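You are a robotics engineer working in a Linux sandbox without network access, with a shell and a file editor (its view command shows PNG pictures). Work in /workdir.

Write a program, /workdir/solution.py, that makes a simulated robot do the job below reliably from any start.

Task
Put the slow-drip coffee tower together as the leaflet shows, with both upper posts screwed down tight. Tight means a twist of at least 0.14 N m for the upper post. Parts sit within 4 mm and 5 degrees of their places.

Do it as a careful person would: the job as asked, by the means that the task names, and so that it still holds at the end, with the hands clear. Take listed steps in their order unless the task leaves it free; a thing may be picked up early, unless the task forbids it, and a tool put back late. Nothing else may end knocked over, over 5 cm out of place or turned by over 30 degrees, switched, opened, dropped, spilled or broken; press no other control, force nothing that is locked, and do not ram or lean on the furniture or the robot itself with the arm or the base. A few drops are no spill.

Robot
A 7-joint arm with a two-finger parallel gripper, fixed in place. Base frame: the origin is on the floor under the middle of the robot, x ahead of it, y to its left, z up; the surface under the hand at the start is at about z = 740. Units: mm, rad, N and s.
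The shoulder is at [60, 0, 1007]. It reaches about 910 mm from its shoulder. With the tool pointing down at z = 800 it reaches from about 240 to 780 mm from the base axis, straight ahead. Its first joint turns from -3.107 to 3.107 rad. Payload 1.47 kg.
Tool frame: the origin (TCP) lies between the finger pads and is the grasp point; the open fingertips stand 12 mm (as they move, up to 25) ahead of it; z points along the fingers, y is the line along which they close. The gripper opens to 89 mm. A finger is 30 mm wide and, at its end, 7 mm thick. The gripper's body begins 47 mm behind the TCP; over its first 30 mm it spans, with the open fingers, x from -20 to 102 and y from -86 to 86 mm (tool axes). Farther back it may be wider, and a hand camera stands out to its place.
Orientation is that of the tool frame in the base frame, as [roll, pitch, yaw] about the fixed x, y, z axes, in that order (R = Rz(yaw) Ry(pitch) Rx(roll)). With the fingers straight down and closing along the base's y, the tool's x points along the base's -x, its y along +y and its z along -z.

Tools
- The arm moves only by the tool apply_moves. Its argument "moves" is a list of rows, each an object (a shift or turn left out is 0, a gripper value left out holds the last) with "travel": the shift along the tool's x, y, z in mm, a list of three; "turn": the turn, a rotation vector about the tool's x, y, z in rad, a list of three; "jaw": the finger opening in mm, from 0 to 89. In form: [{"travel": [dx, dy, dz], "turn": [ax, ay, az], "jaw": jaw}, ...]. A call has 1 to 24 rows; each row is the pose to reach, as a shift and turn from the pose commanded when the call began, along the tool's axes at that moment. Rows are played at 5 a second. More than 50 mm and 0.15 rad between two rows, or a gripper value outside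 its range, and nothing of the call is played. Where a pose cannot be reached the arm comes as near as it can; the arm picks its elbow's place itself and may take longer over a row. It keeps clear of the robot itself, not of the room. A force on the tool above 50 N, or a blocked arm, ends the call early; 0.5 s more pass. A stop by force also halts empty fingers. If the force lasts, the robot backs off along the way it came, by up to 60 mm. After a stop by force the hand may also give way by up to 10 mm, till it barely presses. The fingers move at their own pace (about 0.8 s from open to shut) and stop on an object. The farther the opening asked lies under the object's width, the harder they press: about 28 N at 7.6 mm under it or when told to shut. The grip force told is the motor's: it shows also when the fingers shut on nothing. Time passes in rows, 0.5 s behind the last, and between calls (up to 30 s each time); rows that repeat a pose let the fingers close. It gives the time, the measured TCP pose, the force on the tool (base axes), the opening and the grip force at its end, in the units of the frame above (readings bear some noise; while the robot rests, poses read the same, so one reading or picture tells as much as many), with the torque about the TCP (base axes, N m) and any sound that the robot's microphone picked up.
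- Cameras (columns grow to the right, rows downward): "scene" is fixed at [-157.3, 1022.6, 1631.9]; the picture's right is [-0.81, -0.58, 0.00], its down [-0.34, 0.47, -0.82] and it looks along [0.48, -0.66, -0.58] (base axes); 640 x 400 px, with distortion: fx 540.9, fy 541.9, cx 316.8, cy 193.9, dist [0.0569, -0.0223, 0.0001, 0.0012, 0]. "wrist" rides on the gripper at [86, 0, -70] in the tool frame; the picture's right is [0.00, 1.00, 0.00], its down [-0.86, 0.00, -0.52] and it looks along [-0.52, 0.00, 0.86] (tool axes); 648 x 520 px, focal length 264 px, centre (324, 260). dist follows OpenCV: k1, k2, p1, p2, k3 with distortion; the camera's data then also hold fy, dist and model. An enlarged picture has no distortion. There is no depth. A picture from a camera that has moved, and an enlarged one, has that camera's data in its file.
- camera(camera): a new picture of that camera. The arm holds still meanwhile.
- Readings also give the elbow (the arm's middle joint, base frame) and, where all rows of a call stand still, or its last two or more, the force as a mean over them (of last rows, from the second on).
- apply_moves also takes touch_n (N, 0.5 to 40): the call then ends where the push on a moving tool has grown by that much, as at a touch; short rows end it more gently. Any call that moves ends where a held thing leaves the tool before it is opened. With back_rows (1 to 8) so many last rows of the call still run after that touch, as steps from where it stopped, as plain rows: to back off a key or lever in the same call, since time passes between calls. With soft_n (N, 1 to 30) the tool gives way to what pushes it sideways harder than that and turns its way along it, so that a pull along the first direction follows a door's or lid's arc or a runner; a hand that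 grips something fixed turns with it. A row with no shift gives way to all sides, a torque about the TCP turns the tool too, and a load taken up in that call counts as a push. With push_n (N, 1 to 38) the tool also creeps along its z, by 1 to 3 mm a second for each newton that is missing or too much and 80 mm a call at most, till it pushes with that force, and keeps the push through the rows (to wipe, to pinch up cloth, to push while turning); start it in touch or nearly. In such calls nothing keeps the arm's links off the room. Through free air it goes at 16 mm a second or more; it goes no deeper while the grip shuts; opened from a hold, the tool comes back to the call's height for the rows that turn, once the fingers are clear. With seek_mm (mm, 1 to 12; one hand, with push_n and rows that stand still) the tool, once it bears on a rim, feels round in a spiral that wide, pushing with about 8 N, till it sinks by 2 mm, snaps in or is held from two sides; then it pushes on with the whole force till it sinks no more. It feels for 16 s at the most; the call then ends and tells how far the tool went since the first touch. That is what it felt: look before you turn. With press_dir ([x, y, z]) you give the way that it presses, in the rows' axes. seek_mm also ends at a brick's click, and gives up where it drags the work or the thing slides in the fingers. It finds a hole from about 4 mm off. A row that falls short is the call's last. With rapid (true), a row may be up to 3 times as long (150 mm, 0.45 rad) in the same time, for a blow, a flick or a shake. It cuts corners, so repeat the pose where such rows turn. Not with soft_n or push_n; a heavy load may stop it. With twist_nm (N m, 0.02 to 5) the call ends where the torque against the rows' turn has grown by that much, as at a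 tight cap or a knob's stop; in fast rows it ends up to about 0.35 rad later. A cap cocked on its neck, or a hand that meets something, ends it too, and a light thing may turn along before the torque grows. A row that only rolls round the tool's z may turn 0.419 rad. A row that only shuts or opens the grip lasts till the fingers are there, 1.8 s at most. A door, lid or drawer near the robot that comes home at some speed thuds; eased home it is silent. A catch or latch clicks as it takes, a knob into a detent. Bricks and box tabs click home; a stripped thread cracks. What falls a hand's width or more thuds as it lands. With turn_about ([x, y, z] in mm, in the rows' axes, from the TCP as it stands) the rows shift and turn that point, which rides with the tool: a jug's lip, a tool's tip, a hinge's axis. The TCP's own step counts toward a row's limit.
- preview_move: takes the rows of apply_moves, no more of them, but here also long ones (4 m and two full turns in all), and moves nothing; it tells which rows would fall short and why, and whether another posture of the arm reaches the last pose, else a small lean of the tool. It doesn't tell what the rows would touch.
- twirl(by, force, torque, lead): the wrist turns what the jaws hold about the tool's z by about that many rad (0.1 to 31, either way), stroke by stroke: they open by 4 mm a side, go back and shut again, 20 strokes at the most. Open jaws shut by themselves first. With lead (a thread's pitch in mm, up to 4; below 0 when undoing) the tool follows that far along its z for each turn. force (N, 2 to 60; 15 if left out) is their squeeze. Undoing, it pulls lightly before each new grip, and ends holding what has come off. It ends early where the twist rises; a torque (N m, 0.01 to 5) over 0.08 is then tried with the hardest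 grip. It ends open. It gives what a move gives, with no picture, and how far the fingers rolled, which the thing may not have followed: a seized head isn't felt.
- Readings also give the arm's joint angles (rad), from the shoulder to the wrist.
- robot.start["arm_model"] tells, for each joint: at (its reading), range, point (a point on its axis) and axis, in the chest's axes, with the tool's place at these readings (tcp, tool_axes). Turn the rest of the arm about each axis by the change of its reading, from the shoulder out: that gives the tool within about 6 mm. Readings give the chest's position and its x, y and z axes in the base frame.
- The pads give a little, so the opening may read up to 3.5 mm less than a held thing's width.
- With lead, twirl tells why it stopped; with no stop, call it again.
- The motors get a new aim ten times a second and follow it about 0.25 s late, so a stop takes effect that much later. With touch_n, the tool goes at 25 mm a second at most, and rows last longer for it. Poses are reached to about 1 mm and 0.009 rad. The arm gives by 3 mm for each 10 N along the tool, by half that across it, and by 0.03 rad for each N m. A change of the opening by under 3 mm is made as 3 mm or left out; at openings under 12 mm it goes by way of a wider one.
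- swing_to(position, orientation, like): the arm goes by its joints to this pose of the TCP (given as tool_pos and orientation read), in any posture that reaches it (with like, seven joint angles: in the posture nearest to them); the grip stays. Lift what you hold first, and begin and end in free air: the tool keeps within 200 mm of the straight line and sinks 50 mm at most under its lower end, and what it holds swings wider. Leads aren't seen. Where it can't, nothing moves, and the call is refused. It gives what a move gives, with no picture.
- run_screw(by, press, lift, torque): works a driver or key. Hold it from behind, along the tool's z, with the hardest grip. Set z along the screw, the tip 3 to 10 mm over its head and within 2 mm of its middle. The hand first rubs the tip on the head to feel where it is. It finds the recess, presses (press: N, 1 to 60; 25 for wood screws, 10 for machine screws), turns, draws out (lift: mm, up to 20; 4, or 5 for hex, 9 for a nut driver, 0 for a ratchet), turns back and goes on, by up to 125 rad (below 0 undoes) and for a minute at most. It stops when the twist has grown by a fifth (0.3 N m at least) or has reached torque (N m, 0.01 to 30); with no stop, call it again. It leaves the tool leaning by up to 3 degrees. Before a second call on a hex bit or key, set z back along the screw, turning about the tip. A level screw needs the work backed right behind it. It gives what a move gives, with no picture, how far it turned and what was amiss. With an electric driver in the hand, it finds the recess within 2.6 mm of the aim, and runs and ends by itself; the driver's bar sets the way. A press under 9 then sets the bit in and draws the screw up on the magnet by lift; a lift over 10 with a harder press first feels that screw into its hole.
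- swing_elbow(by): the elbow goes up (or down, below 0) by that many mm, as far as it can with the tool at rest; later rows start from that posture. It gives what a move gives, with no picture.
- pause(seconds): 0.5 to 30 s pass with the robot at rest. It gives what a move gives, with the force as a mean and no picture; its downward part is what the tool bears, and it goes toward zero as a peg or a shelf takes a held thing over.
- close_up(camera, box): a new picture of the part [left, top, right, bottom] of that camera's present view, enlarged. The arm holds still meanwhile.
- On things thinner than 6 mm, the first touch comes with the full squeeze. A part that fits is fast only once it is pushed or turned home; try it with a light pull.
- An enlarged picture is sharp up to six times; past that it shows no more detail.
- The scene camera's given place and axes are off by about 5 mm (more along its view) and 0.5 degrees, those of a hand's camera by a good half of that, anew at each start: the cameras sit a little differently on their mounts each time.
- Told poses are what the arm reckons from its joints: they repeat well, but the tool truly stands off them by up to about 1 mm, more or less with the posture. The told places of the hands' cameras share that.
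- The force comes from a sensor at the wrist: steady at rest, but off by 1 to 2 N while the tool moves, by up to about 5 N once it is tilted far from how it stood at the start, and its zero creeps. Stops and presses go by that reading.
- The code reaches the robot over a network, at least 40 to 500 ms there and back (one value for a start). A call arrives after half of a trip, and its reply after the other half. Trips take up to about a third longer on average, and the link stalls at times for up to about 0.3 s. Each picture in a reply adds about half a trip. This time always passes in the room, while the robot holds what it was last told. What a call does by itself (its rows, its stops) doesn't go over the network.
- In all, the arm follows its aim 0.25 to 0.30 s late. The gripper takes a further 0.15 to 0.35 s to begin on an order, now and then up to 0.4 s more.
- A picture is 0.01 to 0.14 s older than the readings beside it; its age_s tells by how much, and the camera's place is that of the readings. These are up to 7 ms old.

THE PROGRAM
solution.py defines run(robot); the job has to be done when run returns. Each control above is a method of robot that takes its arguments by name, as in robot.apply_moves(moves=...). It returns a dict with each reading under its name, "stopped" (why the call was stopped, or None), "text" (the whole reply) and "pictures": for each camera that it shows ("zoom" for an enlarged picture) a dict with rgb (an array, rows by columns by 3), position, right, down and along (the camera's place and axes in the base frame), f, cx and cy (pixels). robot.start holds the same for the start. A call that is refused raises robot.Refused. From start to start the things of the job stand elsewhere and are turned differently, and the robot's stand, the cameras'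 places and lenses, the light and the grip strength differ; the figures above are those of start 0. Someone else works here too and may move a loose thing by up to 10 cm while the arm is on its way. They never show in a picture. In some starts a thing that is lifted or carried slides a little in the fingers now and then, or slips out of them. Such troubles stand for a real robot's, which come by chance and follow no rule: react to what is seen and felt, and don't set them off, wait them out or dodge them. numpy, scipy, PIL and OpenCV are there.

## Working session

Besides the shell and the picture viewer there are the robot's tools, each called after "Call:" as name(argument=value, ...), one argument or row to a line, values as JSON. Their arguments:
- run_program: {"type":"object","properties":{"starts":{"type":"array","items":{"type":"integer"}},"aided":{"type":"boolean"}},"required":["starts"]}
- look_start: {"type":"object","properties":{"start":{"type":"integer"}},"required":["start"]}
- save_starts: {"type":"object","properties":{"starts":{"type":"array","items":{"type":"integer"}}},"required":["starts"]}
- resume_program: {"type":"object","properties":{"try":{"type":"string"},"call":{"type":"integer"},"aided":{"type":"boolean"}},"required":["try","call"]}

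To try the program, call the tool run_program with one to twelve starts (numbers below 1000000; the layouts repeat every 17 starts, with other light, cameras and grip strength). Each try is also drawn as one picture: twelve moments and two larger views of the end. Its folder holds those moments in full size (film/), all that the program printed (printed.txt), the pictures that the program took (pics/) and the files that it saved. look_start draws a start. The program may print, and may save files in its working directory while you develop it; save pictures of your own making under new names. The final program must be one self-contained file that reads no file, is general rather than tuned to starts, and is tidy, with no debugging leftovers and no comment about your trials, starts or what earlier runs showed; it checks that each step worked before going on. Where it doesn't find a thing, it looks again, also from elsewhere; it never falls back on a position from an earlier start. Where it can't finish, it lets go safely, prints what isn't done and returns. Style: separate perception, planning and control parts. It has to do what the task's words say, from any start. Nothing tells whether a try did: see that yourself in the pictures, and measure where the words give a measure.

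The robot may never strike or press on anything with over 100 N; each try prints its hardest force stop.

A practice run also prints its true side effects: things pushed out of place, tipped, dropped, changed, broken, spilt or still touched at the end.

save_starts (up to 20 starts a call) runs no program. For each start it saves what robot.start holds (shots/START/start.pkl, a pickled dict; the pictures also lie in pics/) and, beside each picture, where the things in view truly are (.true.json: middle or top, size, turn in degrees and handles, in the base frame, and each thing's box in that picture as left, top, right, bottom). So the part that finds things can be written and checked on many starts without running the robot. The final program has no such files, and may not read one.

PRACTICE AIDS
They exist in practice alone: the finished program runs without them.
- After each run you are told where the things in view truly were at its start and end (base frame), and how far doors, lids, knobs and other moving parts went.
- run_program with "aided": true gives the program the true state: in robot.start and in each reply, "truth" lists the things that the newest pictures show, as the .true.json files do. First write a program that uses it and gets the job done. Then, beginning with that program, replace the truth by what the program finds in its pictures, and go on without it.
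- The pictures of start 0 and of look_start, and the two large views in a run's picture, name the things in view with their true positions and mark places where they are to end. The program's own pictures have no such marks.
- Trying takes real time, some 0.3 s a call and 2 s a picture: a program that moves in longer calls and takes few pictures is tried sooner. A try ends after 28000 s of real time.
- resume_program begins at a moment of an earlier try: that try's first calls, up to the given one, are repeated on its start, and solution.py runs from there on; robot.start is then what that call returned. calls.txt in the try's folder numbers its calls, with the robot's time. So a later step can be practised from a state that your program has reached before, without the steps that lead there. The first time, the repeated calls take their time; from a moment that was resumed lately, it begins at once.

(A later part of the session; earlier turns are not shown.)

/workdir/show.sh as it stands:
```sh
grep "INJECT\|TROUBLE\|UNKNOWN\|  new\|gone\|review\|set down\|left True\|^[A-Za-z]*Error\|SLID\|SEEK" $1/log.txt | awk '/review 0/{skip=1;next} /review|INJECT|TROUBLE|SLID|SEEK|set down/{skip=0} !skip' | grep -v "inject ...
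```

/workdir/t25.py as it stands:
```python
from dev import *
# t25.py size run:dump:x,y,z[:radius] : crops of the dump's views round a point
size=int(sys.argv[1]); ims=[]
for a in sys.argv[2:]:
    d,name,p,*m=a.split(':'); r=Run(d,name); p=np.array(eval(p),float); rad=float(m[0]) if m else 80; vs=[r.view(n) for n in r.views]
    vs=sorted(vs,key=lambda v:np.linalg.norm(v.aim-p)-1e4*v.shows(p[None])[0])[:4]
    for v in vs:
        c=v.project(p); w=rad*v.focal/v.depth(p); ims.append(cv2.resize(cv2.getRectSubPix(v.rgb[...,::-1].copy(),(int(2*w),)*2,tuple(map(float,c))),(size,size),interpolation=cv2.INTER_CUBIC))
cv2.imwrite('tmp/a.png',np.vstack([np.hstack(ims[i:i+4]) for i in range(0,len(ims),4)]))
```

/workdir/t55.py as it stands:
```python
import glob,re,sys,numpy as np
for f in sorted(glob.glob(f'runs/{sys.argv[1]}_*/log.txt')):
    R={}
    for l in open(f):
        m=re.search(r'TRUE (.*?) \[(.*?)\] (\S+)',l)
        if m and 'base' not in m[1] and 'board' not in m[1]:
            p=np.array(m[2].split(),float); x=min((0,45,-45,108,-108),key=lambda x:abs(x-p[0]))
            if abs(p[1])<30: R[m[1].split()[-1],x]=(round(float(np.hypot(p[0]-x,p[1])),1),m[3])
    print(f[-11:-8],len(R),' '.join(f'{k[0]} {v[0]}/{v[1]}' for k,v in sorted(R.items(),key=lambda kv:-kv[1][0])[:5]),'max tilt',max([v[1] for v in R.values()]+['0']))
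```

Call:
run_program(
  starts=[224,225,226,227,228,229,230,231,232,233,234,235],
  aided=true,
)

```text
start 224: the program ran to its end; ended at 2013 s after 973 calls; force stops 0; side effects: drip funnel was dropped, not set down; drip post was dropped, not set down; drip valve was dropped, not set down; drip shelf was dropped, not set down; picture: runs/026_start224/film.png
truly, at the start (base frame, mm): tower base middle [520.0, 134.0, 793.0], turned 11.0 degrees; drip server middle [341.0, 309.0, 768.0], turned -98.0 degrees; server funnel middle [457.0, 378.0, 759.0], turned 109.0 degrees; grounds cylinder middle [537.0, 400.0, 786.0], turned -90.0 degrees; drip spreader middle [490.0, 507.0, 763.0], turned -165.0 degrees; drip valve middle [312.0, 382.0, 757.0], turned 88.0 degrees; water globe middle [537.0, 315.0, 790.0], turned -90.0 degrees; globe lid middle [335.0, 540.0, 754.0], turned -136.0 degrees; post finial middle [503.0, 574.0, 752.0], turned 102.0 degrees; tower shelf middle [610.0, 400.0, 762.0], turned -90.0 degrees; drip server middle [374.0, -60.0, 770.0], turned 154.0 degrees; server funnel middle [414.0, -373.0, 749.0], turned 156.0 degrees; grounds cylinder middle [403.0, -204.0, 784.0], turned 38.0 degrees; drip spreader middle [450.0, -285.0, 763.0], turned 41.0 degrees; drip valve middle [558.0, -12.0, 757.0], turned -70.0 degrees; water globe middle [537.0, -115.0, 790.0], turned -90.0 degrees
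truly, at the end (base frame, mm): tower base middle [520.0, 134.0, 793.0], turned 11.0 degrees; drip server middle [566.0, 142.0, 774.0], turned -58.0 degrees; server funnel middle [476.0, 124.0, 799.0], turned 88.0 degrees; grounds cylinder middle [478.0, 125.0, 851.0], turned -111.0 degrees; drip spreader middle [478.0, 125.0, 886.0], turned 158.0 degrees; drip valve middle [565.0, 141.0, 927.0], turned -32.0 degrees; water globe middle [478.0, 126.0, 966.0], turned -108.0 degrees; globe lid middle [565.0, 140.0, 1007.0], turned -161.0 degrees; post finial middle [414.0, 113.0, 938.0], turned -144.0 degrees; tower shelf middle [521.0, 134.0, 829.0], turned -169.0 degrees; drip server middle [476.0, 124.0, 774.0], turned -103.0 degrees; server funnel middle [566.0, 142.0, 799.0], turned -146.0 degrees; grounds cylinder middle [566.0, 143.0, 851.0], turned 105.0 degrees; drip spreader middle [566.0, 143.0, 886.0], turned 95.0 degrees; drip valve middle [478.0, 125.0, 927.0], turned -66.0 degrees; water globe middle [565.0, 141.0, 966.0], turned -53.0 degrees
The tower is complete.
6 troubles

start 225: the program ran to its end; ended at 1843 s after 900 calls; force stops 0; side effects: none; picture: runs/026_start225/film.png
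truly, at the start (base frame, mm): tower base middle [487.0, 326.0, 793.0], turned -132.0 degrees; drip server middle [136.0, 384.0, 762.0], turned -177.0 degrees; server funnel middle [65.0, 463.0, 749.0], turned 163.0 degrees; grounds cylinder middle [244.0, 585.0, 786.0], turned -47.0 degrees; drip spreader middle [59.0, 651.0, 753.0], turned -135.0 degrees; drip valve middle [6.0, 506.0, 757.0], turned 62.0 degrees; water globe middle [303.0, 523.0, 790.0], turned -47.0 degrees; globe lid middle [197.0, 516.0, 764.0], turned 135.0 degrees; post finial middle [96.0, 550.0, 762.0], turned 25.0 degrees; tower shelf middle [298.0, 635.0, 762.0], turned -47.0 degrees; drip server middle [470.0, 149.0, 772.0], turned 165.0 degrees; server funnel middle [595.0, 37.0, 759.0], turned -139.0 degrees; grounds cylinder middle [663.0, 168.0, 786.0], turned -45.0 degrees; drip spreader middle [763.0, 68.0, 759.0], turned 152.0 degrees; drip valve middle [587.0, 161.0, 767.0], turned 57.0 degrees; water globe middle [602.0, 228.0, 790.0], turned -45.0 degrees
truly, at the end (base frame, mm): tower base middle [487.0, 327.0, 793.0], turned -132.0 degrees; drip server middle [518.0, 360.0, 774.0], turned 150.0 degrees; server funnel middle [517.0, 360.0, 799.0], turned 148.0 degrees; grounds cylinder middle [519.0, 360.0, 851.0], turned -120.0 degrees; drip spreader middle [519.0, 361.0, 886.0], turned -178.0 degrees; drip valve middle [519.0, 360.0, 927.0], turned 12.0 degrees; water globe middle [519.0, 360.0, 966.0], turned -75.0 degrees; globe lid middle [520.0, 360.0, 1007.0], turned 103.0 degrees; post finial middle [560.0, 407.0, 938.0], turned -30.0 degrees; tower shelf middle [488.0, 327.0, 829.0], turned -133.0 degrees; drip server middle [458.0, 294.0, 774.0], turned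 180.0 degrees; server funnel middle [457.0, 294.0, 799.0], turned -108.0 degrees; grounds cylinder middle [458.0, 294.0, 851.0], turned -14.0 degrees; drip spreader middle [458.0, 294.0, 886.0], turned -179.0 degrees; drip valve middle [459.0, 293.0, 927.0], turned 57.0 degrees; water globe middle [459.0, 294.0, 966.0], turned -41.0 degrees
The tower is complete.
5 troubles

start 226: the program ran to its end; ended at 1967 s after 822 calls; force stops 0; side effects: none; picture: runs/026_start226/film.png
truly, at the start (base frame, mm): tower base middle [377.0, 433.0, 793.0], turned 38.0 degrees; drip server middle [13.0, 501.0, 762.0], turned -142.0 degrees; server funnel middle [92.0, 449.0, 749.0], turned 77.0 degrees; grounds cylinder middle [170.0, 671.0, 786.0], turned -42.0 degrees; drip spreader middle [0.0, 690.0, 760.0], turned 159.0 degrees; drip valve middle [147.0, 609.0, 767.0], turned -4.0 degrees; water globe middle [233.0, 614.0, 790.0], turned -42.0 degrees; globe lid middle [-43.0, 578.0, 754.0], turned -153.0 degrees; post finial middle [104.0, 664.0, 762.0], turned 140.0 degrees; tower shelf middle [218.0, 725.0, 762.0], turned -42.0 degrees; drip server middle [433.0, 200.0, 772.0], turned -45.0 degrees; server funnel middle [493.0, 139.0, 759.0], turned -45.0 degrees; grounds cylinder middle [752.0, 171.0, 774.0], turned 136.0 degrees; drip spreader middle [573.0, 55.0, 763.0], turned -30.0 degrees; drip valve middle [426.0, 279.0, 757.0], turned 5.0 degrees; water globe middle [456.0, 338.0, 766.0], turned 49.0 degrees
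truly, at the end (base frame, mm): tower base middle [377.0, 433.0, 793.0], turned 38.0 degrees; drip server middle [413.0, 461.0, 774.0], turned -132.0 degrees; server funnel middle [341.0, 406.0, 799.0], turned 55.0 degrees; grounds cylinder middle [343.0, 407.0, 851.0], turned -78.0 degrees; drip spreader middle [414.0, 463.0, 886.0], turned 80.0 degrees; drip valve middle [147.0, 609.0, 767.0], turned -4.0 degrees; water globe middle [233.0, 614.0, 790.0], turned -42.0 degrees; globe lid middle [-43.0, 578.0, 754.0], turned -153.0 degrees; post finial middle [104.0, 664.0, 762.0], turned 140.0 degrees; tower shelf middle [378.0, 434.0, 829.0], turned -142.0 degrees; drip server middle [342.0, 406.0, 774.0], turned 15.0 degrees; server funnel middle [413.0, 460.0, 799.0], turned -6.0 degrees; grounds cylinder middle [414.0, 462.0, 851.0], turned -147.0 degrees; drip spreader middle [344.0, 407.0, 886.0], turned 32.0 degrees; water globe middle [453.0, 339.0, 767.0], turned 71.0 degrees; globe lid middle [573.0, 169.0, 764.0], turned 41.0 degrees
                                                ^^^^^^^^^^^^^^^^^^^^^^^^^^^^^^^^^^^^^^^
RuntimeError: too many troubles

7 troubles

start 227: the program ran to its end; ended at 2276 s after 858 calls; force stops 0; side effects: none; picture: runs/026_start227/film.png
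truly, at the start (base frame, mm): tower base middle [455.0, 458.0, 793.0], turned 43.0 degrees; drip server middle [199.0, 504.0, 772.0], turned -45.0 degrees; server funnel middle [139.0, 564.0, 759.0], turned -45.0 degrees; grounds cylinder middle [238.0, 663.0, 786.0], turned -45.0 degrees; drip spreader middle [119.0, 647.0, 763.0], turned -146.0 degrees; drip valve middle [130.0, 465.0, 757.0], turned -96.0 degrees; water globe middle [396.0, 520.0, 766.0], turned -171.0 degrees; globe lid middle [189.0, 613.0, 764.0], turned -45.0 degrees; post finial middle [24.0, 664.0, 752.0], turned -65.0 degrees; tower shelf middle [290.0, 714.0, 762.0], turned -45.0 degrees; drip server middle [503.0, 200.0, 772.0], turned -45.0 degrees; server funnel middle [643.0, 92.0, 759.0], turned 16.0 degrees; grounds cylinder middle [662.0, 239.0, 786.0], turned -45.0 degrees; drip spreader middle [735.0, 65.0, 753.0], turned 33.0 degrees; drip valve middle [469.0, 265.0, 757.0], turned -22.0 degrees; water globe middle [602.0, 299.0, 790.0], turned -45.0 degrees
truly, at the end (base frame, mm): tower base middle [454.0, 457.0, 793.0], turned 42.0 degrees; drip server middle [422.0, 427.0, 774.0], turned -91.0 degrees; server funnel middle [422.0, 426.0, 799.0], turned -75.0 degrees; grounds cylinder middle [422.0, 429.0, 851.0], turned -73.0 degrees; drip spreader middle [422.0, 429.0, 886.0], turned 173.0 degrees; drip valve middle [488.0, 488.0, 927.0], turned -120.0 degrees; water globe middle [423.0, 428.0, 966.0], turned 44.0 degrees; globe lid middle [424.0, 428.0, 1007.0], turned -72.0 degrees; post finial middle [375.0, 385.0, 938.0], turned -19.0 degrees; tower shelf middle [455.0, 458.0, 829.0], turned -138.0 degrees; drip server middle [488.0, 488.0, 774.0], turned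 -30.0 degrees; server funnel middle [488.0, 488.0, 799.0], turned 46.0 degrees; grounds cylinder middle [489.0, 488.0, 851.0], turned -26.0 degrees; drip spreader middle [490.0, 489.0, 886.0], turned 68.0 degrees; drip valve middle [423.0, 427.0, 927.0], turned 3.0 degrees; water globe middle [489.0, 488.0, 966.0], turned -25.0 degrees
The tower is complete.
6 troubles

start 228: the program ran to its end; ended at 2120 s after 1016 calls; force stops 0; side effects: none; picture: runs/026_start228/film.png
truly, at the start (base frame, mm): tower base middle [452.0, 143.0, 793.0], turned -28.0 degrees; drip server middle [291.0, 319.0, 768.0], turned -133.0 degrees; server funnel middle [400.0, 393.0, 759.0], turned 55.0 degrees; grounds cylinder middle [487.0, 400.0, 786.0], turned -90.0 degrees; drip spreader middle [412.0, 539.0, 760.0], turned 161.0 degrees; drip valve middle [417.0, 315.0, 769.0], turned -90.0 degrees; water globe middle [487.0, 315.0, 790.0], turned -90.0 degrees; globe lid middle [278.0, 453.0, 754.0], turned -112.0 degrees; post finial middle [357.0, 573.0, 752.0], turned -79.0 degrees; tower shelf middle [560.0, 400.0, 762.0], turned -90.0 degrees; drip server middle [316.0, -58.0, 769.0], turned -37.0 degrees; server funnel middle [347.0, -200.0, 759.0], turned -90.0 degrees; grounds cylinder middle [421.0, -170.0, 771.0], turned 76.0 degrees; drip spreader middle [351.0, -329.0, 763.0], turned 91.0 degrees; drip valve middle [391.0, -123.0, 762.0], turned 60.0 degrees; water globe middle [400.0, -78.0, 784.0], turned 100.0 degrees
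truly, at the end (base frame, mm): tower base middle [452.0, 142.0, 793.0], turned -28.0 degrees; drip server middle [413.0, 163.0, 774.0], turned -121.0 degrees; server funnel middle [492.0, 121.0, 799.0], turned 25.0 degrees; grounds cylinder middle [492.0, 120.0, 851.0], turned -138.0 degrees; drip spreader middle [493.0, 120.0, 886.0], turned 119.0 degrees; drip valve middle [493.0, 121.0, 927.0], turned -111.0 degrees; water globe middle [493.0, 121.0, 966.0], turned -104.0 degrees; globe lid middle [493.0, 121.0, 1007.0], turned -95.0 degrees; post finial middle [357.0, 193.0, 938.0], turned 14.0 degrees; tower shelf middle [452.0, 142.0, 829.0], turned 152.0 degrees; drip server middle [492.0, 121.0, 774.0], turned 152.0 degrees; server funnel middle [413.0, 163.0, 799.0], turned -47.0 degrees; grounds cylinder middle [412.0, 163.0, 851.0], turned 12.0 degrees; drip spreader middle [412.0, 163.0, 886.0], turned 161.0 degrees; drip valve middle [412.0, 163.0, 927.0], turned -33.0 degrees; water globe middle [411.0, 162.0, 966.0], turned 152.0 degrees
The tower is complete.
7 troubles

start 229: the program ran to its end; ended at 3318 s after 1318 calls; force stops 0; side effects: drip finial on the floor; picture: runs/026_start229/film.png
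truly, at the start (base frame, mm): tower base middle [460.0, 407.0, 793.0], turned -105.0 degrees; drip server middle [180.0, 496.0, 772.0], turned 138.0 degrees; server funnel middle [27.0, 521.0, 750.0], turned 3.0 degrees; grounds cylinder middle [203.0, 627.0, 786.0], turned -45.0 degrees; drip spreader middle [39.0, 614.0, 763.0], turned 45.0 degrees; drip valve middle [94.0, 450.0, 757.0], turned 65.0 degrees; water globe middle [263.0, 567.0, 790.0], turned -45.0 degrees; globe lid middle [153.0, 578.0, 764.0], turned -45.0 degrees; post finial middle [46.0, 706.0, 752.0], turned 83.0 degrees; tower shelf middle [255.0, 679.0, 762.0], turned -45.0 degrees; drip server middle [468.0, 164.0, 772.0], turned -45.0 degrees; server funnel middle [528.0, 104.0, 759.0], turned -45.0 degrees; grounds cylinder middle [719.0, 53.0, 774.0], turned 94.0 degrees; drip spreader middle [607.0, 52.0, 763.0], turned 111.0 degrees; drip valve middle [518.0, 214.0, 769.0], turned -45.0 degrees; water globe middle [567.0, 263.0, 790.0], turned -45.0 degrees
truly, at the end (base frame, mm): tower base middle [461.0, 407.0, 793.0], turned -105.0 degrees; drip server middle [473.0, 452.0, 774.0], turned 152.0 degrees; server funnel middle [473.0, 452.0, 799.0], turned 5.0 degrees; grounds cylinder middle [449.0, 364.0, 851.0], turned -166.0 degrees; drip spreader middle [474.0, 452.0, 886.0], turned 7.0 degrees; drip valve middle [473.0, 450.0, 927.0], turned 18.0 degrees; water globe middle [296.0, 445.0, 767.0], turned -77.0 degrees; globe lid middle [153.0, 578.0, 764.0], turned -45.0 degrees; tower shelf middle [461.0, 407.0, 922.0], turned 75.0 degrees; drip server middle [451.0, 363.0, 774.0], turned 14.0 degrees; server funnel middle [451.0, 363.0, 799.0], turned -11.0 degrees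; grounds cylinder middle [473.0, 451.0, 851.0], turned 124.0 degrees; drip spreader middle [449.0, 364.0, 886.0], turned 156.0 degrees; drip valve middle [451.0, 364.0, 927.0], turned -30.0 degrees; water globe middle [567.0, 263.0, 790.0], turned -45.0 degrees; globe lid middle [600.0, 175.0, 764.0], turned -120.0 degrees
                                                ^^^^^^^^^^^^^^^^^^^^^^^^^^^^^^^^^^^^^^^
RuntimeError: too many troubles

9 troubles

start 230: the program ran to its end; ended at 2061 s after 902 calls; force stops 0; side effects: none; picture: runs/026_start230/film.png
truly, at the start (base frame, mm): tower base middle [304.0, 388.0, 793.0], turned -127.0 degrees; drip server middle [93.0, 468.0, 772.0], turned -45.0 degrees; server funnel middle [-71.0, 519.0, 749.0], turned 124.0 degrees; grounds cylinder middle [132.0, 627.0, 786.0], turned -45.0 degrees; drip spreader middle [51.0, 774.0, 753.0], turned 144.0 degrees; drip valve middle [41.0, 419.0, 757.0], turned 144.0 degrees; water globe middle [192.0, 567.0, 790.0], turned -45.0 degrees; globe lid middle [-91.0, 608.0, 759.0], turned -95.0 degrees; post finial middle [-9.0, 620.0, 762.0], turned -46.0 degrees; tower shelf middle [184.0, 679.0, 762.0], turned -45.0 degrees; drip server middle [347.0, 142.0, 769.0], turned 86.0 degrees; server funnel middle [457.0, 104.0, 759.0], turned -45.0 degrees; grounds cylinder middle [634.0, 35.0, 774.0], turned 140.0 degrees; drip spreader middle [518.0, 44.0, 763.0], turned -45.0 degrees; drip valve middle [445.0, 187.0, 767.0], turned -36.0 degrees; water globe middle [446.0, 311.0, 767.0], turned 52.0 degrees
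truly, at the end (base frame, mm): tower base middle [304.0, 388.0, 793.0], turned -127.0 degrees; drip server middle [278.0, 352.0, 774.0], turned -75.0 degrees; server funnel middle [332.0, 424.0, 799.0], turned 91.0 degrees; grounds cylinder middle [278.0, 353.0, 851.0], turned -83.0 degrees; drip spreader middle [333.0, 426.0, 886.0], turned 17.0 degrees; drip valve middle [332.0, 423.0, 927.0], turned 141.0 degrees; water globe middle [332.0, 423.0, 966.0], turned -64.0 degrees; globe lid middle [332.0, 424.0, 1007.0], turned -171.0 degrees; post finial middle [370.0, 475.0, 938.0], turned -73.0 degrees; tower shelf middle [305.0, 389.0, 829.0], turned -127.0 degrees; drip server middle [332.0, 424.0, 774.0], turned -96.0 degrees; server funnel middle [278.0, 351.0, 799.0], turned 2.0 degrees; grounds cylinder middle [332.0, 425.0, 851.0], turned -161.0 degrees; drip spreader middle [279.0, 353.0, 886.0], turned 14.0 degrees; drip valve middle [278.0, 353.0, 927.0], turned -9.0 degrees; water globe middle [278.0, 353.0, 966.0], turned 47.0 degrees
The tower is complete.
5 troubles

start 231: the program ran to its end; ended at 2736 s after 1283 calls; force stops 0; side effects: none; picture: runs/026_start231/film.png
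truly, at the start (base frame, mm): tower base middle [456.0, 415.0, 793.0], turned -131.0 degrees; drip server middle [200.0, 436.0, 770.0], turned 140.0 degrees; server funnel middle [109.0, 491.0, 749.0], turned 41.0 degrees; grounds cylinder middle [273.0, 627.0, 786.0], turned -45.0 degrees; drip spreader middle [57.0, 622.0, 753.0], turned 70.0 degrees; drip valve middle [284.0, 518.0, 769.0], turned -45.0 degrees; water globe middle [334.0, 567.0, 790.0], turned -45.0 degrees; globe lid middle [224.0, 578.0, 764.0], turned -45.0 degrees; post finial middle [191.0, 618.0, 762.0], turned 97.0 degrees; tower shelf middle [325.0, 679.0, 762.0], turned -45.0 degrees; drip server middle [521.0, 159.0, 772.0], turned -127.0 degrees; server funnel middle [599.0, 106.0, 759.0], turned -54.0 degrees; grounds cylinder middle [835.0, 44.0, 762.0], turned -142.0 degrees; drip spreader middle [790.0, 62.0, 753.0], turned 110.0 degrees; drip valve middle [469.0, 255.0, 757.0], turned -74.0 degrees; water globe middle [661.0, 175.0, 777.0], turned -152.0 degrees
truly, at the end (base frame, mm): tower base middle [456.0, 415.0, 793.0], turned -131.0 degrees; drip server middle [427.0, 381.0, 774.0], turned -136.0 degrees; server funnel middle [486.0, 450.0, 799.0], turned 25.0 degrees; grounds cylinder middle [428.0, 382.0, 851.0], turned -94.0 degrees; drip spreader middle [428.0, 383.0, 886.0], turned 16.0 degrees; drip valve middle [428.0, 381.0, 927.0], turned -71.0 degrees; water globe middle [428.0, 381.0, 966.0], turned -62.0 degrees; globe lid middle [428.0, 382.0, 1007.0], turned -76.0 degrees; post finial middle [386.0, 333.0, 938.0], turned 75.0 degrees; tower shelf middle [456.0, 415.0, 829.0], turned -131.0 degrees; drip server middle [486.0, 450.0, 774.0], turned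 128.0 degrees; server funnel middle [428.0, 382.0, 799.0], turned -29.0 degrees; grounds cylinder middle [486.0, 450.0, 851.0], turned 162.0 degrees; drip spreader middle [486.0, 449.0, 886.0], turned 138.0 degrees; drip valve middle [486.0, 448.0, 927.0], turned 44.0 degrees; water globe middle [486.0, 449.0, 966.0], turned -71.0 degrees
The tower is complete.
11 troubles

start 232: the program ran to its end; ended at 5255 s after 2164 calls; force stops 0; side effects: drip globe on the floor; picture: runs/026_start232/film.png
truly, at the start (base frame, mm): tower base middle [470.0, 111.0, 793.0], turned -94.0 degrees; drip server middle [347.0, 315.0, 772.0], turned -90.0 degrees; server funnel middle [280.0, 438.0, 749.0], turned -72.0 degrees; grounds cylinder middle [487.0, 400.0, 786.0], turned -90.0 degrees; drip spreader middle [442.0, 548.0, 753.0], turned 100.0 degrees; drip valve middle [364.0, 372.0, 767.0], turned 92.0 degrees; water globe middle [487.0, 315.0, 790.0], turned -90.0 degrees; globe lid middle [417.0, 400.0, 764.0], turned -90.0 degrees; post finial middle [372.0, 505.0, 762.0], turned -107.0 degrees; tower shelf middle [560.0, 400.0, 762.0], turned -90.0 degrees; drip server middle [347.0, -115.0, 772.0], turned -90.0 degrees; server funnel middle [458.0, -371.0, 749.0], turned 161.0 degrees; grounds cylinder middle [516.0, -139.0, 774.0], turned 3.0 degrees; drip spreader middle [389.0, -271.0, 763.0], turned 68.0 degrees; drip valve middle [497.0, -91.0, 767.0], turned -24.0 degrees; water globe middle [358.0, -18.0, 774.0], turned -61.0 degrees
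truly, at the end (base frame, mm): tower base middle [470.0, 111.0, 793.0], turned -94.0 degrees; drip server middle [473.0, 154.0, 774.0], turned -89.0 degrees; server funnel middle [468.0, 66.0, 799.0], turned -53.0 degrees; grounds cylinder middle [474.0, 156.0, 851.0], turned -92.0 degrees; drip spreader middle [475.0, 157.0, 886.0], turned 98.0 degrees; drip valve middle [474.0, 156.0, 927.0], turned 76.0 degrees; water globe middle [469.0, 66.0, 966.0], turned -146.0 degrees; globe lid middle [417.0, 400.0, 764.0], turned -90.0 degrees; post finial middle [479.0, 219.0, 938.0], turned -143.0 degrees; tower shelf middle [471.0, 111.0, 829.0], turned -94.0 degrees; drip server middle [469.0, 66.0, 774.0], turned 0.0 degrees; server funnel middle [473.0, 155.0, 799.0], turned 90.0 degrees; grounds cylinder middle [468.0, 66.0, 851.0], turned -76.0 degrees; drip spreader middle [468.0, 66.0, 886.0], turned 121.0 degrees; drip valve middle [469.0, 66.0, 927.0], turned -20.0 degrees; globe lid middle [461.0, -238.0, 764.0], turned -175.0 degrees
                                                ^^^^^^^^^^^^^^^^^^^^^^^^^^^^^^^^^^^^^^^
RuntimeError: too many troubles

13 troubles

start 233: the program ran to its end; ended at 1943 s after 994 calls; force stops 0; side effects: none; picture: runs/026_start233/film.png
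truly, at the start (base frame, mm): tower base middle [487.0, -19.0, 793.0], turned 21.0 degrees; drip server middle [331.0, 403.0, 762.0], turned -56.0 degrees; server funnel middle [358.0, 276.0, 757.0], turned 169.0 degrees; grounds cylinder middle [542.0, 282.0, 786.0], turned -92.0 degrees; drip spreader middle [489.0, 373.0, 763.0], turned -76.0 degrees; drip valve middle [345.0, 204.0, 757.0], turned -122.0 degrees; water globe middle [504.0, 206.0, 784.0], turned 90.0 degrees; globe lid middle [472.0, 284.0, 764.0], turned -92.0 degrees; post finial middle [398.0, 484.0, 752.0], turned 101.0 degrees; tower shelf middle [615.0, 280.0, 762.0], turned -92.0 degrees; drip server middle [395.0, -154.0, 768.0], turned -106.0 degrees; server funnel middle [397.0, -374.0, 759.0], turned -1.0 degrees; grounds cylinder middle [537.0, -300.0, 786.0], turned -90.0 degrees; drip spreader middle [431.0, -470.0, 753.0], turned 119.0 degrees; drip valve middle [509.0, -152.0, 757.0], turned -145.0 degrees; water globe middle [537.0, -215.0, 790.0], turned -90.0 degrees
truly, at the end (base frame, mm): tower base middle [487.0, -19.0, 793.0], turned 21.0 degrees; drip server middle [530.0, -2.0, 774.0], turned -135.0 degrees; server funnel middle [446.0, -36.0, 799.0], turned 157.0 degrees; grounds cylinder middle [530.0, -2.0, 851.0], turned -128.0 degrees; drip spreader middle [446.0, -35.0, 886.0], turned -124.0 degrees; drip valve middle [530.0, -2.0, 927.0], turned -157.0 degrees; water globe middle [530.0, -2.0, 966.0], turned 90.0 degrees; globe lid middle [447.0, -35.0, 1007.0], turned -126.0 degrees; post finial middle [587.0, 20.0, 938.0], turned -157.0 degrees; tower shelf middle [488.0, -19.0, 922.0], turned -159.0 degrees; drip server middle [446.0, -35.0, 774.0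], turned -68.0 degrees; server funnel middle [529.0, -2.0, 799.0], turned 58.0 degrees; grounds cylinder middle [446.0, -35.0, 851.0], turned -31.0 degrees; drip spreader middle [531.0, -2.0, 886.0], turned 51.0 degrees; drip valve middle [447.0, -35.0, 927.0], turned -111.0 degrees; water globe middle [447.0, -35.0, 966.0], turned -64.0 degrees
The tower is complete.
6 troubles

start 234: the program ran to its end; ended at 2683 s after 1011 calls; force stops 0; side effects: drip server broken; picture: runs/026_start234/film.png
truly, at the start (base frame, mm): tower base middle [385.0, 467.0, 793.0], turned -40.0 degrees; drip server middle [-79.0, 609.0, 762.0], turned -136.0 degrees; server funnel middle [104.0, 588.0, 759.0], turned -150.0 degrees; grounds cylinder middle [167.0, 663.0, 786.0], turned -45.0 degrees; drip spreader middle [6.0, 699.0, 759.0], turned 153.0 degrees; drip valve middle [178.0, 553.0, 769.0], turned -45.0 degrees; water globe middle [227.0, 603.0, 790.0], turned -45.0 degrees; globe lid middle [101.0, 460.0, 759.0], turned 131.0 degrees; post finial middle [60.0, 798.0, 752.0], turned 94.0 degrees; tower shelf middle [219.0, 714.0, 762.0], turned -45.0 degrees; drip server middle [411.0, 198.0, 772.0], turned 35.0 degrees; server funnel middle [493.0, 139.0, 759.0], turned -45.0 degrees; grounds cylinder middle [631.0, 50.0, 774.0], turned -88.0 degrees; drip spreader middle [553.0, 79.0, 763.0], turned -45.0 degrees; drip valve middle [379.0, 267.0, 757.0], turned 137.0 degrees; water globe middle [532.0, 299.0, 790.0], turned -45.0 degrees
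truly, at the end (base frame, mm): tower base middle [385.0, 467.0, 793.0], turned -40.0 degrees; server funnel middle [104.0, 588.0, 759.0], turned -150.0 degrees; grounds cylinder middle [167.0, 663.0, 786.0], turned -45.0 degrees; drip spreader middle [6.0, 699.0, 759.0], turned 153.0 degrees; drip valve middle [178.0, 553.0, 769.0], turned -45.0 degrees; water globe middle [227.0, 603.0, 790.0], turned -45.0 degrees; globe lid middle [101.0, 460.0, 759.0], turned 131.0 degrees; post finial middle [60.0, 798.0, 752.0], turned 94.0 degrees; tower shelf middle [219.0, 714.0, 762.0], turned -45.0 degrees; drip server middle [419.0, 438.0, 774.0], turned 138.0 degrees; server funnel middle [493.0, 139.0, 759.0], turned -45.0 degrees; grounds cylinder middle [631.0, 50.0, 774.0], turned -88.0 degrees; drip spreader middle [553.0, 79.0, 763.0], turned -45.0 degrees; drip valve middle [379.0, 267.0, 757.0], turned 137.0 degrees; water globe middle [532.0, 299.0, 790.0], turned -45.0 degrees; globe lid middle [542.0, 189.0, 764.0], turned -45.0 degrees
                                                ^^^^^^^^^^^^^^^^^^^^^^^^^^^^^^^^^^^^^^^
RuntimeError: too many troubles

5 troubles

start 235: the program ran to its end; ended at 1812 s after 815 calls; force stops 0; side effects: none; picture: runs/026_start235/film.png
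truly, at the start (base frame, mm): tower base middle [481.0, -17.0, 793.0], turned -149.0 degrees; drip server middle [298.0, 208.0, 769.0], turned -80.0 degrees; server funnel middle [347.0, 300.0, 759.0], turned -90.0 degrees; grounds cylinder middle [487.0, 300.0, 786.0], turned -90.0 degrees; drip spreader middle [505.0, 468.0, 753.0], turned -118.0 degrees; drip valve middle [294.0, 357.0, 757.0], turned 159.0 degrees; water globe middle [487.0, 215.0, 790.0], turned -90.0 degrees; globe lid middle [417.0, 300.0, 764.0], turned -90.0 degrees; post finial middle [364.0, 458.0, 752.0], turned 136.0 degrees; tower shelf middle [560.0, 300.0, 762.0], turned -90.0 degrees; drip server middle [335.0, -194.0, 772.0], turned 125.0 degrees; server funnel middle [347.0, -300.0, 759.0], turned -90.0 degrees; grounds cylinder middle [481.0, -336.0, 784.0], turned 92.0 degrees; drip spreader middle [418.0, -369.0, 763.0], turned 142.0 degrees; drip valve middle [425.0, -251.0, 767.0], turned 153.0 degrees; water globe middle [445.0, -181.0, 784.0], turned -146.0 degrees
truly, at the end (base frame, mm): tower base middle [481.0, -17.0, 793.0], turned -149.0 degrees; drip server middle [520.0, 6.0, 774.0], turned 131.0 degrees; server funnel middle [519.0, 7.0, 799.0], turned -137.0 degrees; grounds cylinder middle [520.0, 5.0, 851.0], turned -130.0 degrees; drip spreader middle [521.0, 6.0, 886.0], turned -51.0 degrees; drip valve middle [521.0, 6.0, 927.0], turned 105.0 degrees; water globe middle [521.0, 7.0, 966.0], turned -115.0 degrees; globe lid middle [444.0, -39.0, 1007.0], turned -144.0 degrees; post finial middle [574.0, 39.0, 938.0], turned 146.0 degrees; tower shelf middle [481.0, -16.0, 922.0], turned -149.0 degrees; drip server middle [443.0, -40.0, 774.0], turned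 170.0 degrees; server funnel middle [443.0, -40.0, 799.0], turned -47.0 degrees; grounds cylinder middle [443.0, -41.0, 851.0], turned 157.0 degrees; drip spreader middle [443.0, -41.0, 886.0], turned 179.0 degrees; drip valve middle [444.0, -40.0, 927.0], turned -168.0 degrees; water globe middle [444.0, -40.0, 966.0], turned -125.0 degrees
The tower is complete.
2 troubles
```

```bash
cd /workdir; for s in 224 226 229 232 234; do echo == $s; bash show.sh runs/026_start$s | grep -v "UNKNOWN\|gone" | tail -16; done
```

```text
== 224
[425] INJECT funnel [502.2, -235.5, 912.5]
[449] new funnel [ 492.7 -267.7 759. ] tilt 0.0 score 0.81
[532] INJECT shelf [569.8, 267.3, 898.2]
[559] new shelf [576.8 239.2 755.1] tilt 0.9 score 0.84
[805] INJECT post [652.0, 56.5, 937.5]
[829] review 8 views 96-99 missing ['post']
[912] new post [653.7 55.6 792.8] tilt 0.0 score 0.80
[957] SEEK straight 10.0 9.3 3.4
[1126] SEEK straight 10.0 12.4 -0.5
[1192] TROUBLE a spreader is not where it was [489.4 506. 819.2] 23.8
[1226] new spreader [548.5 433.3 762.9] tilt 0.0 score 0.69
[1424] SLID 166 d [-1.37 -0.51 2.23] [ 0. 1.1 -0. ] score 0.78
[1473] INJECT valve [595.4, 46.5, 1041.3]
[1502] new valve [640.2 70.3 752.1] tilt 93.2 score 0.55
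[1570] set down [452.43 387.92 762.14] [-0.67 0.74 0. ]
[1663] SLID 194 d [-2.07 0.47 1.53] [0. 0.8 0. ] score 0.75
== 226
[344] new server [630.6 148. 792.9] tilt 153.7 score 0.49
[411] new server [414.1 459.3 773.1] tilt 0.0 score 0.45
[657] INJECT shelf [471.7, 356.5, 878.1]
[684] new shelf [479. 383.2 769.5] tilt 48.7 score 0.79
[684] new globe [452. 339.4 766.9] tilt 99.5 score 0.54
[847] INJECT post [589.2, 237.1, 893.6]
[874] new post [617.3 213.1 803.7] tilt 0.0 score 0.62
[1567] set down [481.39 248.86 751.74] [ 0. -0. 1.]
[1694] set down [496.23 159.49 763.04] [-0.34 0.94 0. ]
[1706] SLID 157 d [-0.96 -0.11 1.98] [ 0. -2.7 0. ] score 0.75
[1750] TROUBLE no shelf can be reached [416.2 244.6 887.2] 35.9
[1816] TROUBLE no shelf can be reached [ -14.2 589.4 1081.7] 35.9
[1891] TROUBLE no shelf can be reached [ -14.2 589.1 1081.6] 35.9
[1966] TROUBLE no shelf can be reached [ -13.9 589. 1081.3] 35.9
 if len(TROUBLES) > MAXT[0] or (len(TROUBLES) > 3 and len(set(TROUBLES[-4:])) == 1 and "slipped" not in TROUBL
RuntimeError: too many troubles
== 229
[2090] review 13 views 205-216 missing ['finial']
[2135] new finial [448.7 361.5 949.4] tilt 31.5 score 0.41
[2181] new finial [450.3 366. 943.1] tilt 10.3 score 0.44
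[2416] new finial [445.8 454.8 775.7] tilt 55.8 score 0.38
[2564] new finial [429.1 379.6 772.6] tilt 64.5 score 0.37
[2633] TROUBLE no finial is to be found [527.4 273.9 999.5] 0.0
[2722] review 18 views 282-293 missing ['finial']
[2767] new finial [449. 361.2 949. ] tilt 32.0 score 0.41
[2814] new finial [449.7 367.9 938.6] tilt 92.3 score 0.45
[3024] new finial [449. 451.7 771.2] tilt 55.3 score 0.39
[3090] TROUBLE no finial can be reached [518.6 356.6 937.8] 0.0
[3161] TROUBLE no finial can be reached [ 36.3 601.1 1090. ] 0.0
[3239] TROUBLE no finial can be reached [ 35.9 600.8 1090.1] 0.0
[3318] TROUBLE no finial can be reached [ 35.9 600.8 1090.1] 0.0
 if len(TROUBLES) > MAXT[0] or (len(TROUBLES) > 3 and len(set(TROUBLES[-4:])) == 1 and "slipped" not in TROUBL
RuntimeError: too many troubles
== 232
[3980] new globe [ 675.5 -405.4 792.8] tilt 149.7 score 0.48
[4038] new globe [ 303. -424.7 780.9] tilt 151.1 score 0.46
[4080] new globe [ 689.8 -414.9 787.3] tilt 149.7 score 0.47
[4308] new globe [ 921.2 -159.7 767.6] tilt 145.3 score 0.30
[4450] new globe [ 595.6 -435.9 778.9] tilt 142.5 score 0.51
[4514] TROUBLE no globe is to be found [ 519. -455.6 922. ] 67.6
[4607] review 40 views 537-548 missing ['globe']
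[4656] new globe [ 680.7 -407.2 792. ] tilt 149.7 score 0.50
[4715] new globe [ 759.3 -446.7 775.7] tilt 123.6 score 0.45
[4765] new globe [ 310.2 -433.4 776.3] tilt 151.1 score 0.46
[4813] new globe [ 676.6 -398.8 796.8] tilt 149.7 score 0.49
[5046] new globe [ 882.5 -261.7 777.6] tilt 125.8 score 0.35
[5191] new globe [ 668.4 -428.3 778.2] tilt 153.4 score 0.53
[5254] TROUBLE no globe is to be found [ 593.3 -455. 922.3] 67.6
 if len(TROUBLES) > MAXT[0] or (len(TROUBLES) > 3 and len(set(TROUBLES[-4:])) == 1 and "slipped" not in TROUBL
RuntimeError: too many troubles
== 234
[1787] new server [156.6 282.3 765.5] tilt 96.5 score 0.35
[1908] new server [ 34.1 409.5 768. ] tilt 102.8 score 0.51
[1952] TROUBLE no server is to be found [ 23.7 441.4 924.9] 0.0
[2040] review 18 views 268-279 missing ['server']
[2092] review 19 views 280-284 missing ['server']
[2272] new server [156.6 282.1 765.1] tilt 96.7 score 0.32
[2393] new server [224.2 228. 766.6] tilt 119.6 score 0.53
[2435] new server [ 33.8 409.4 767. ] tilt 102.7 score 0.46
[2477] new server [227.6 230.5 774. ] tilt 119.6 score 0.53
[2517] new server [ 86.5 360.5 768.1] tilt 108.2 score 0.42
[2560] new server [228.7 224.5 767.9] tilt 119.6 score 0.53
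[2601] new server [309.9 124.3 764.5] tilt 139.3 score 0.46
[2640] new server [138.8 321.5 771.1] tilt 125.8 score 0.43
[2683] TROUBLE no server is to be found [ 47.8 311.3 908.5] 0.0
 if len(TROUBLES) > MAXT[0] or (len(TROUBLES) > 3 and len(set(TROUBLES[-4:])) == 1 and "slipped" not in TROUBL
RuntimeError: too many troubles
```

```bash
cd /workdir && python3 t55.py 026 | cut -c1-200; for s in 229 232 234; do echo == $s; grep "INJECT\|TROUBLE a move was stopped (stopped\|slipped out" runs/026_start$s/log.txt | cut -c1-100 | tail -3; done; grep -c "held thing left" runs/026_*/log.txt | tr '\n' ' '; grep -c SLID runs/02[56]_*/log.txt | sed 's/runs.//; s/.log.txt//' | tr '\n' ' '
```

```text
224 15 globe 2.6/0 cylinder 2.3/0 spreader 2.3/0 cylinder 2.2/0 spreader 2.2/0 max tilt 180
225 15 lid 2.5/0 valve 2.2/0 globe 2.1/0 spreader 1.7/0 cylinder 1.4/0 max tilt 0
226 0  max tilt 0
227 15 lid 3.0/0 spreader 2.7/0 globe 2.1/0 cylinder 2.0/0 spreader 2.0/0 max tilt 0
228 15 spreader 2.5/0 valve 2.3/0 globe 2.3/0 lid 2.3/0 server 1.8/0 max tilt 0
229 0  max tilt 0
230 15 spreader 2.5/0 spreader 1.9/0 funnel 1.2/0 cylinder 1.1/0 valve 1.1/0 max tilt 0
231 15 spreader 2.4/0 cylinder 1.5/0 lid 1.5/0 funnel 1.5/0 funnel 1.2/0 max tilt 0
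232 0  max tilt 0
233 15 spreader 2.3/0 funnel 2.2/0 lid 2.1/0 valve 2.1/0 globe 2.1/0 max tilt 180
234 0  max tilt 0
235 15 lid 2.1/0 globe 1.8/0 valve 1.7/0 globe 1.7/0 spreader 1.4/0 max tilt 180
== 229
[1246 503 c447]   INJECT cylinder [292.6, 559.4, 910.1]
[1618 577 c616]   INJECT shelf [363.7, 435.3, 983.9]
[1998 641 c784] TROUBLE a move was stopped (stopped in row 4: the held thing left the tool; the comm
== 232
[1120 154 c475]   INJECT shelf [585.1, 32.2, 986.2]
[1347 203 c587]   INJECT finial [541.5, 59.6, 994.3]
[1570 252 c688]   INJECT globe [355.3, 75.2, 954.3]
== 234
[251 52 c128]   INJECT server [-12.5, 607.9, 905.9]
runs/026_start224/log.txt:0 runs/026_start225/log.txt:1 runs/026_start226/log.txt:0 runs/026_start227/log.txt:0 runs/026_start228/log.txt:4 runs/026_start229/log.txt:2 runs/026_start230/log.txt:0 runs/026_start231/log.txt:0 runs/026_start232/log.txt:2 runs/026_start233/log.txt:1 runs/026_start234/log.txt:0 runs/026_start235/log.txt:0 025_start212:1 025_start213:1 025_start214:3 025_start215:0 025_start216:1 025_start217:3 025_start218:1 025_start219:2 025_start220:2 025_start221:2 025_start222:1 025_start223:0 026_start224:2 026_start225:2 026_start226:1 026_start227:2 026_start228:3 026_start229:0 026_start230:1 026_start231:2 026_start232:3 026_start233:2 026_start234:0 026_start235:1 
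```

```bash
cd /workdir && grep "review" runs/026_start226/log.txt | cut -c1-50; python3 t25.py 330 026_start226:before5:479,383,770:170
```

```text
[140 47 c67] review 0 views 12-23 base [377.11 433
[344 255 c155] review 2 views 42-45 base [376.75 4
[684 557 c304] review 4 views 77-80 base [376.96 4
[874 572 c392] review 6 views 94-97 base [377.02 4
[1598 651 c645] review 7 views 147-150 base [376.9
[1734 692 c706] review 8 views 158-161 base [377.2
[1816 703 c749] review 10 views 166-177 base [377.
[1891 713 c784] review 12 views 178-189 base [377.
[1966 723 c819] review 14 views 190-201 base [377.Traceback (most recent call last):
  File "/workdir/t25.py", line 5, in <module>
    d,name,p,*m=a.split(':'); r=Run(d,name); p=np.array(eval(p),float); rad=float(m[0]) if m else 80; vs=[r.view(n) for n in r.views]
                                ~~~^^^^^^^^
  File "/workdir/dev.py", line 28, in __init__
    s.d=d=glob.glob(f'/workdir/runs/*{d}')[-1]; s.__dict__.update(pickle.load(open(f'{d}/{name}.pkl','rb')))
                                                                              ~~~~^^^^^^^^^^^^^^^^^^^^^^^^
FileNotFoundError: [Errno 2] No such file or directory: '/workdir/runs/026_start226/before5.pkl'
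```

View /workdir/tmp/a.png

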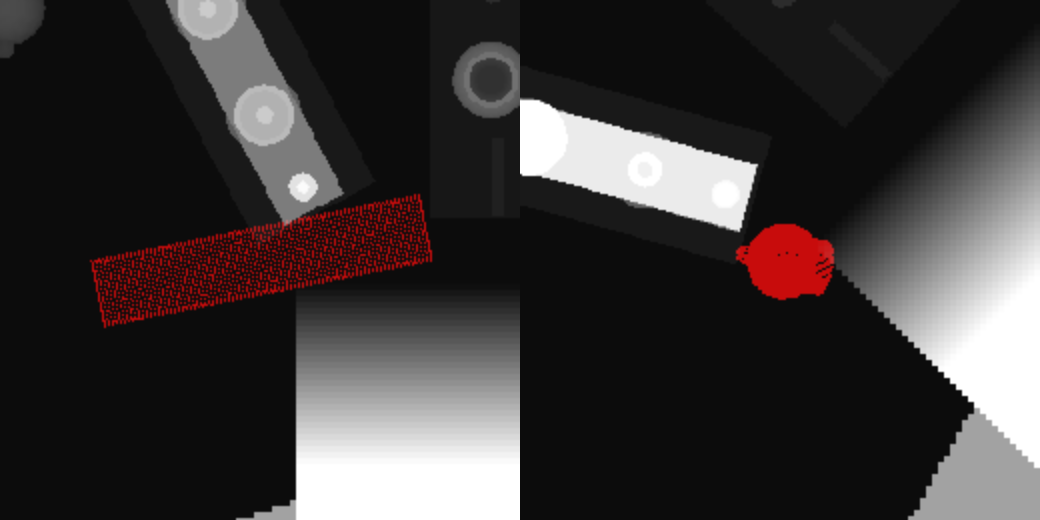

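```bash
cd /workdir && python3 t25.py 330 026_start226:before4:479,383,770:170; python3 t48.py 026_start226 before4 | cut -c1-200; python3 t25.py 330 026_start226:before4:479,383,770:170; awk '/STEP finial/{p=1} p' runs/026_start229/log.txt | grep -v "swing" | sed 's/  */ /g' | cut -c1-230 | head -12
```

```text
new shelf [479.02 383.22 769.47] [-0.07  0.75  0.66] 0.79
new globe [452.01 339.39 766.89] [-0.87  0.46 -0.17] 0.54
gone globe [455.92 337.69 766.36] [-0.8   0.58  0.13] 0.67
missing [] 27s
direct shelf [218.03 725.63 762.66] [ 0. -0.  1.] 0.79 4.130921670661944 []
direct shelf [479.02 383.22 769.47] [-0.07  0.75  0.66] 0.79 None []
clear shelf [218.03 725.63 762.66] [ 0. -0.  1.] 0.79 None 34s
clear shelf [479.02 383.22 769.47] [-0.07  0.75  0.66] 0.79 (np.float64(5.83460260192207), 8.0, array([[ -0.14,   0.65,  -0.75],
       [507.35, 370.28, 787.33]]), array([[  0.17,   0.8 ,   0.57],
       [669.81, 428.8 , 761.22]]), array([ 0.12,  0.56, -0.82])) 40s
[1917 630 c746] STEP finial -108.0
[1917 635 c746] take finial [771.4 102.6 751.7] tilt 0.0 score 0.72 costs 2.3 2.2 1.8 foot [-6. 0. 28.99] ax [ 0. 0. -1.]
[1935 635 c753] measure finial [192, 193] d [-0.45 -0.21 0.23] [-0. 0. 0.] score 0.85
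[1942 635 c756] taken 19.7
[1946 635 c758] carried 182 left 204 z 849 5s
[1954 636 c763] measure post [194, 195] d [-0.34 0.72 -0.16] [ 0. 0. -0.] score 0.62
[1954 636 c764] hand 196 d [-0.15 -0.38 -0.14] [ 0. -0.1 0. ] score 0.78
[1959 636 c767] hand 197 d [0.05 0.34 0.04] [ 0. 0.1 -0. ] score 0.77
[1965 636 c769] lower from [ 0.08 0.23 20.14] to [0.08 0.13 0.14] calls 1 19.7
[1969 636 c772] seated True d [ 0.34 0.32 -0.01] [-0. 0. 0.] score 0.83
[1969 636 c772] STEP finial 108.0
[1969 640 c772] take finial [ 44.9 706.2 752. ] tilt 0.0 score 0.71 costs 1.9 1.8 1.8 foot [-0. 0. 28.99] ax [ 0. 0. -1.]
```

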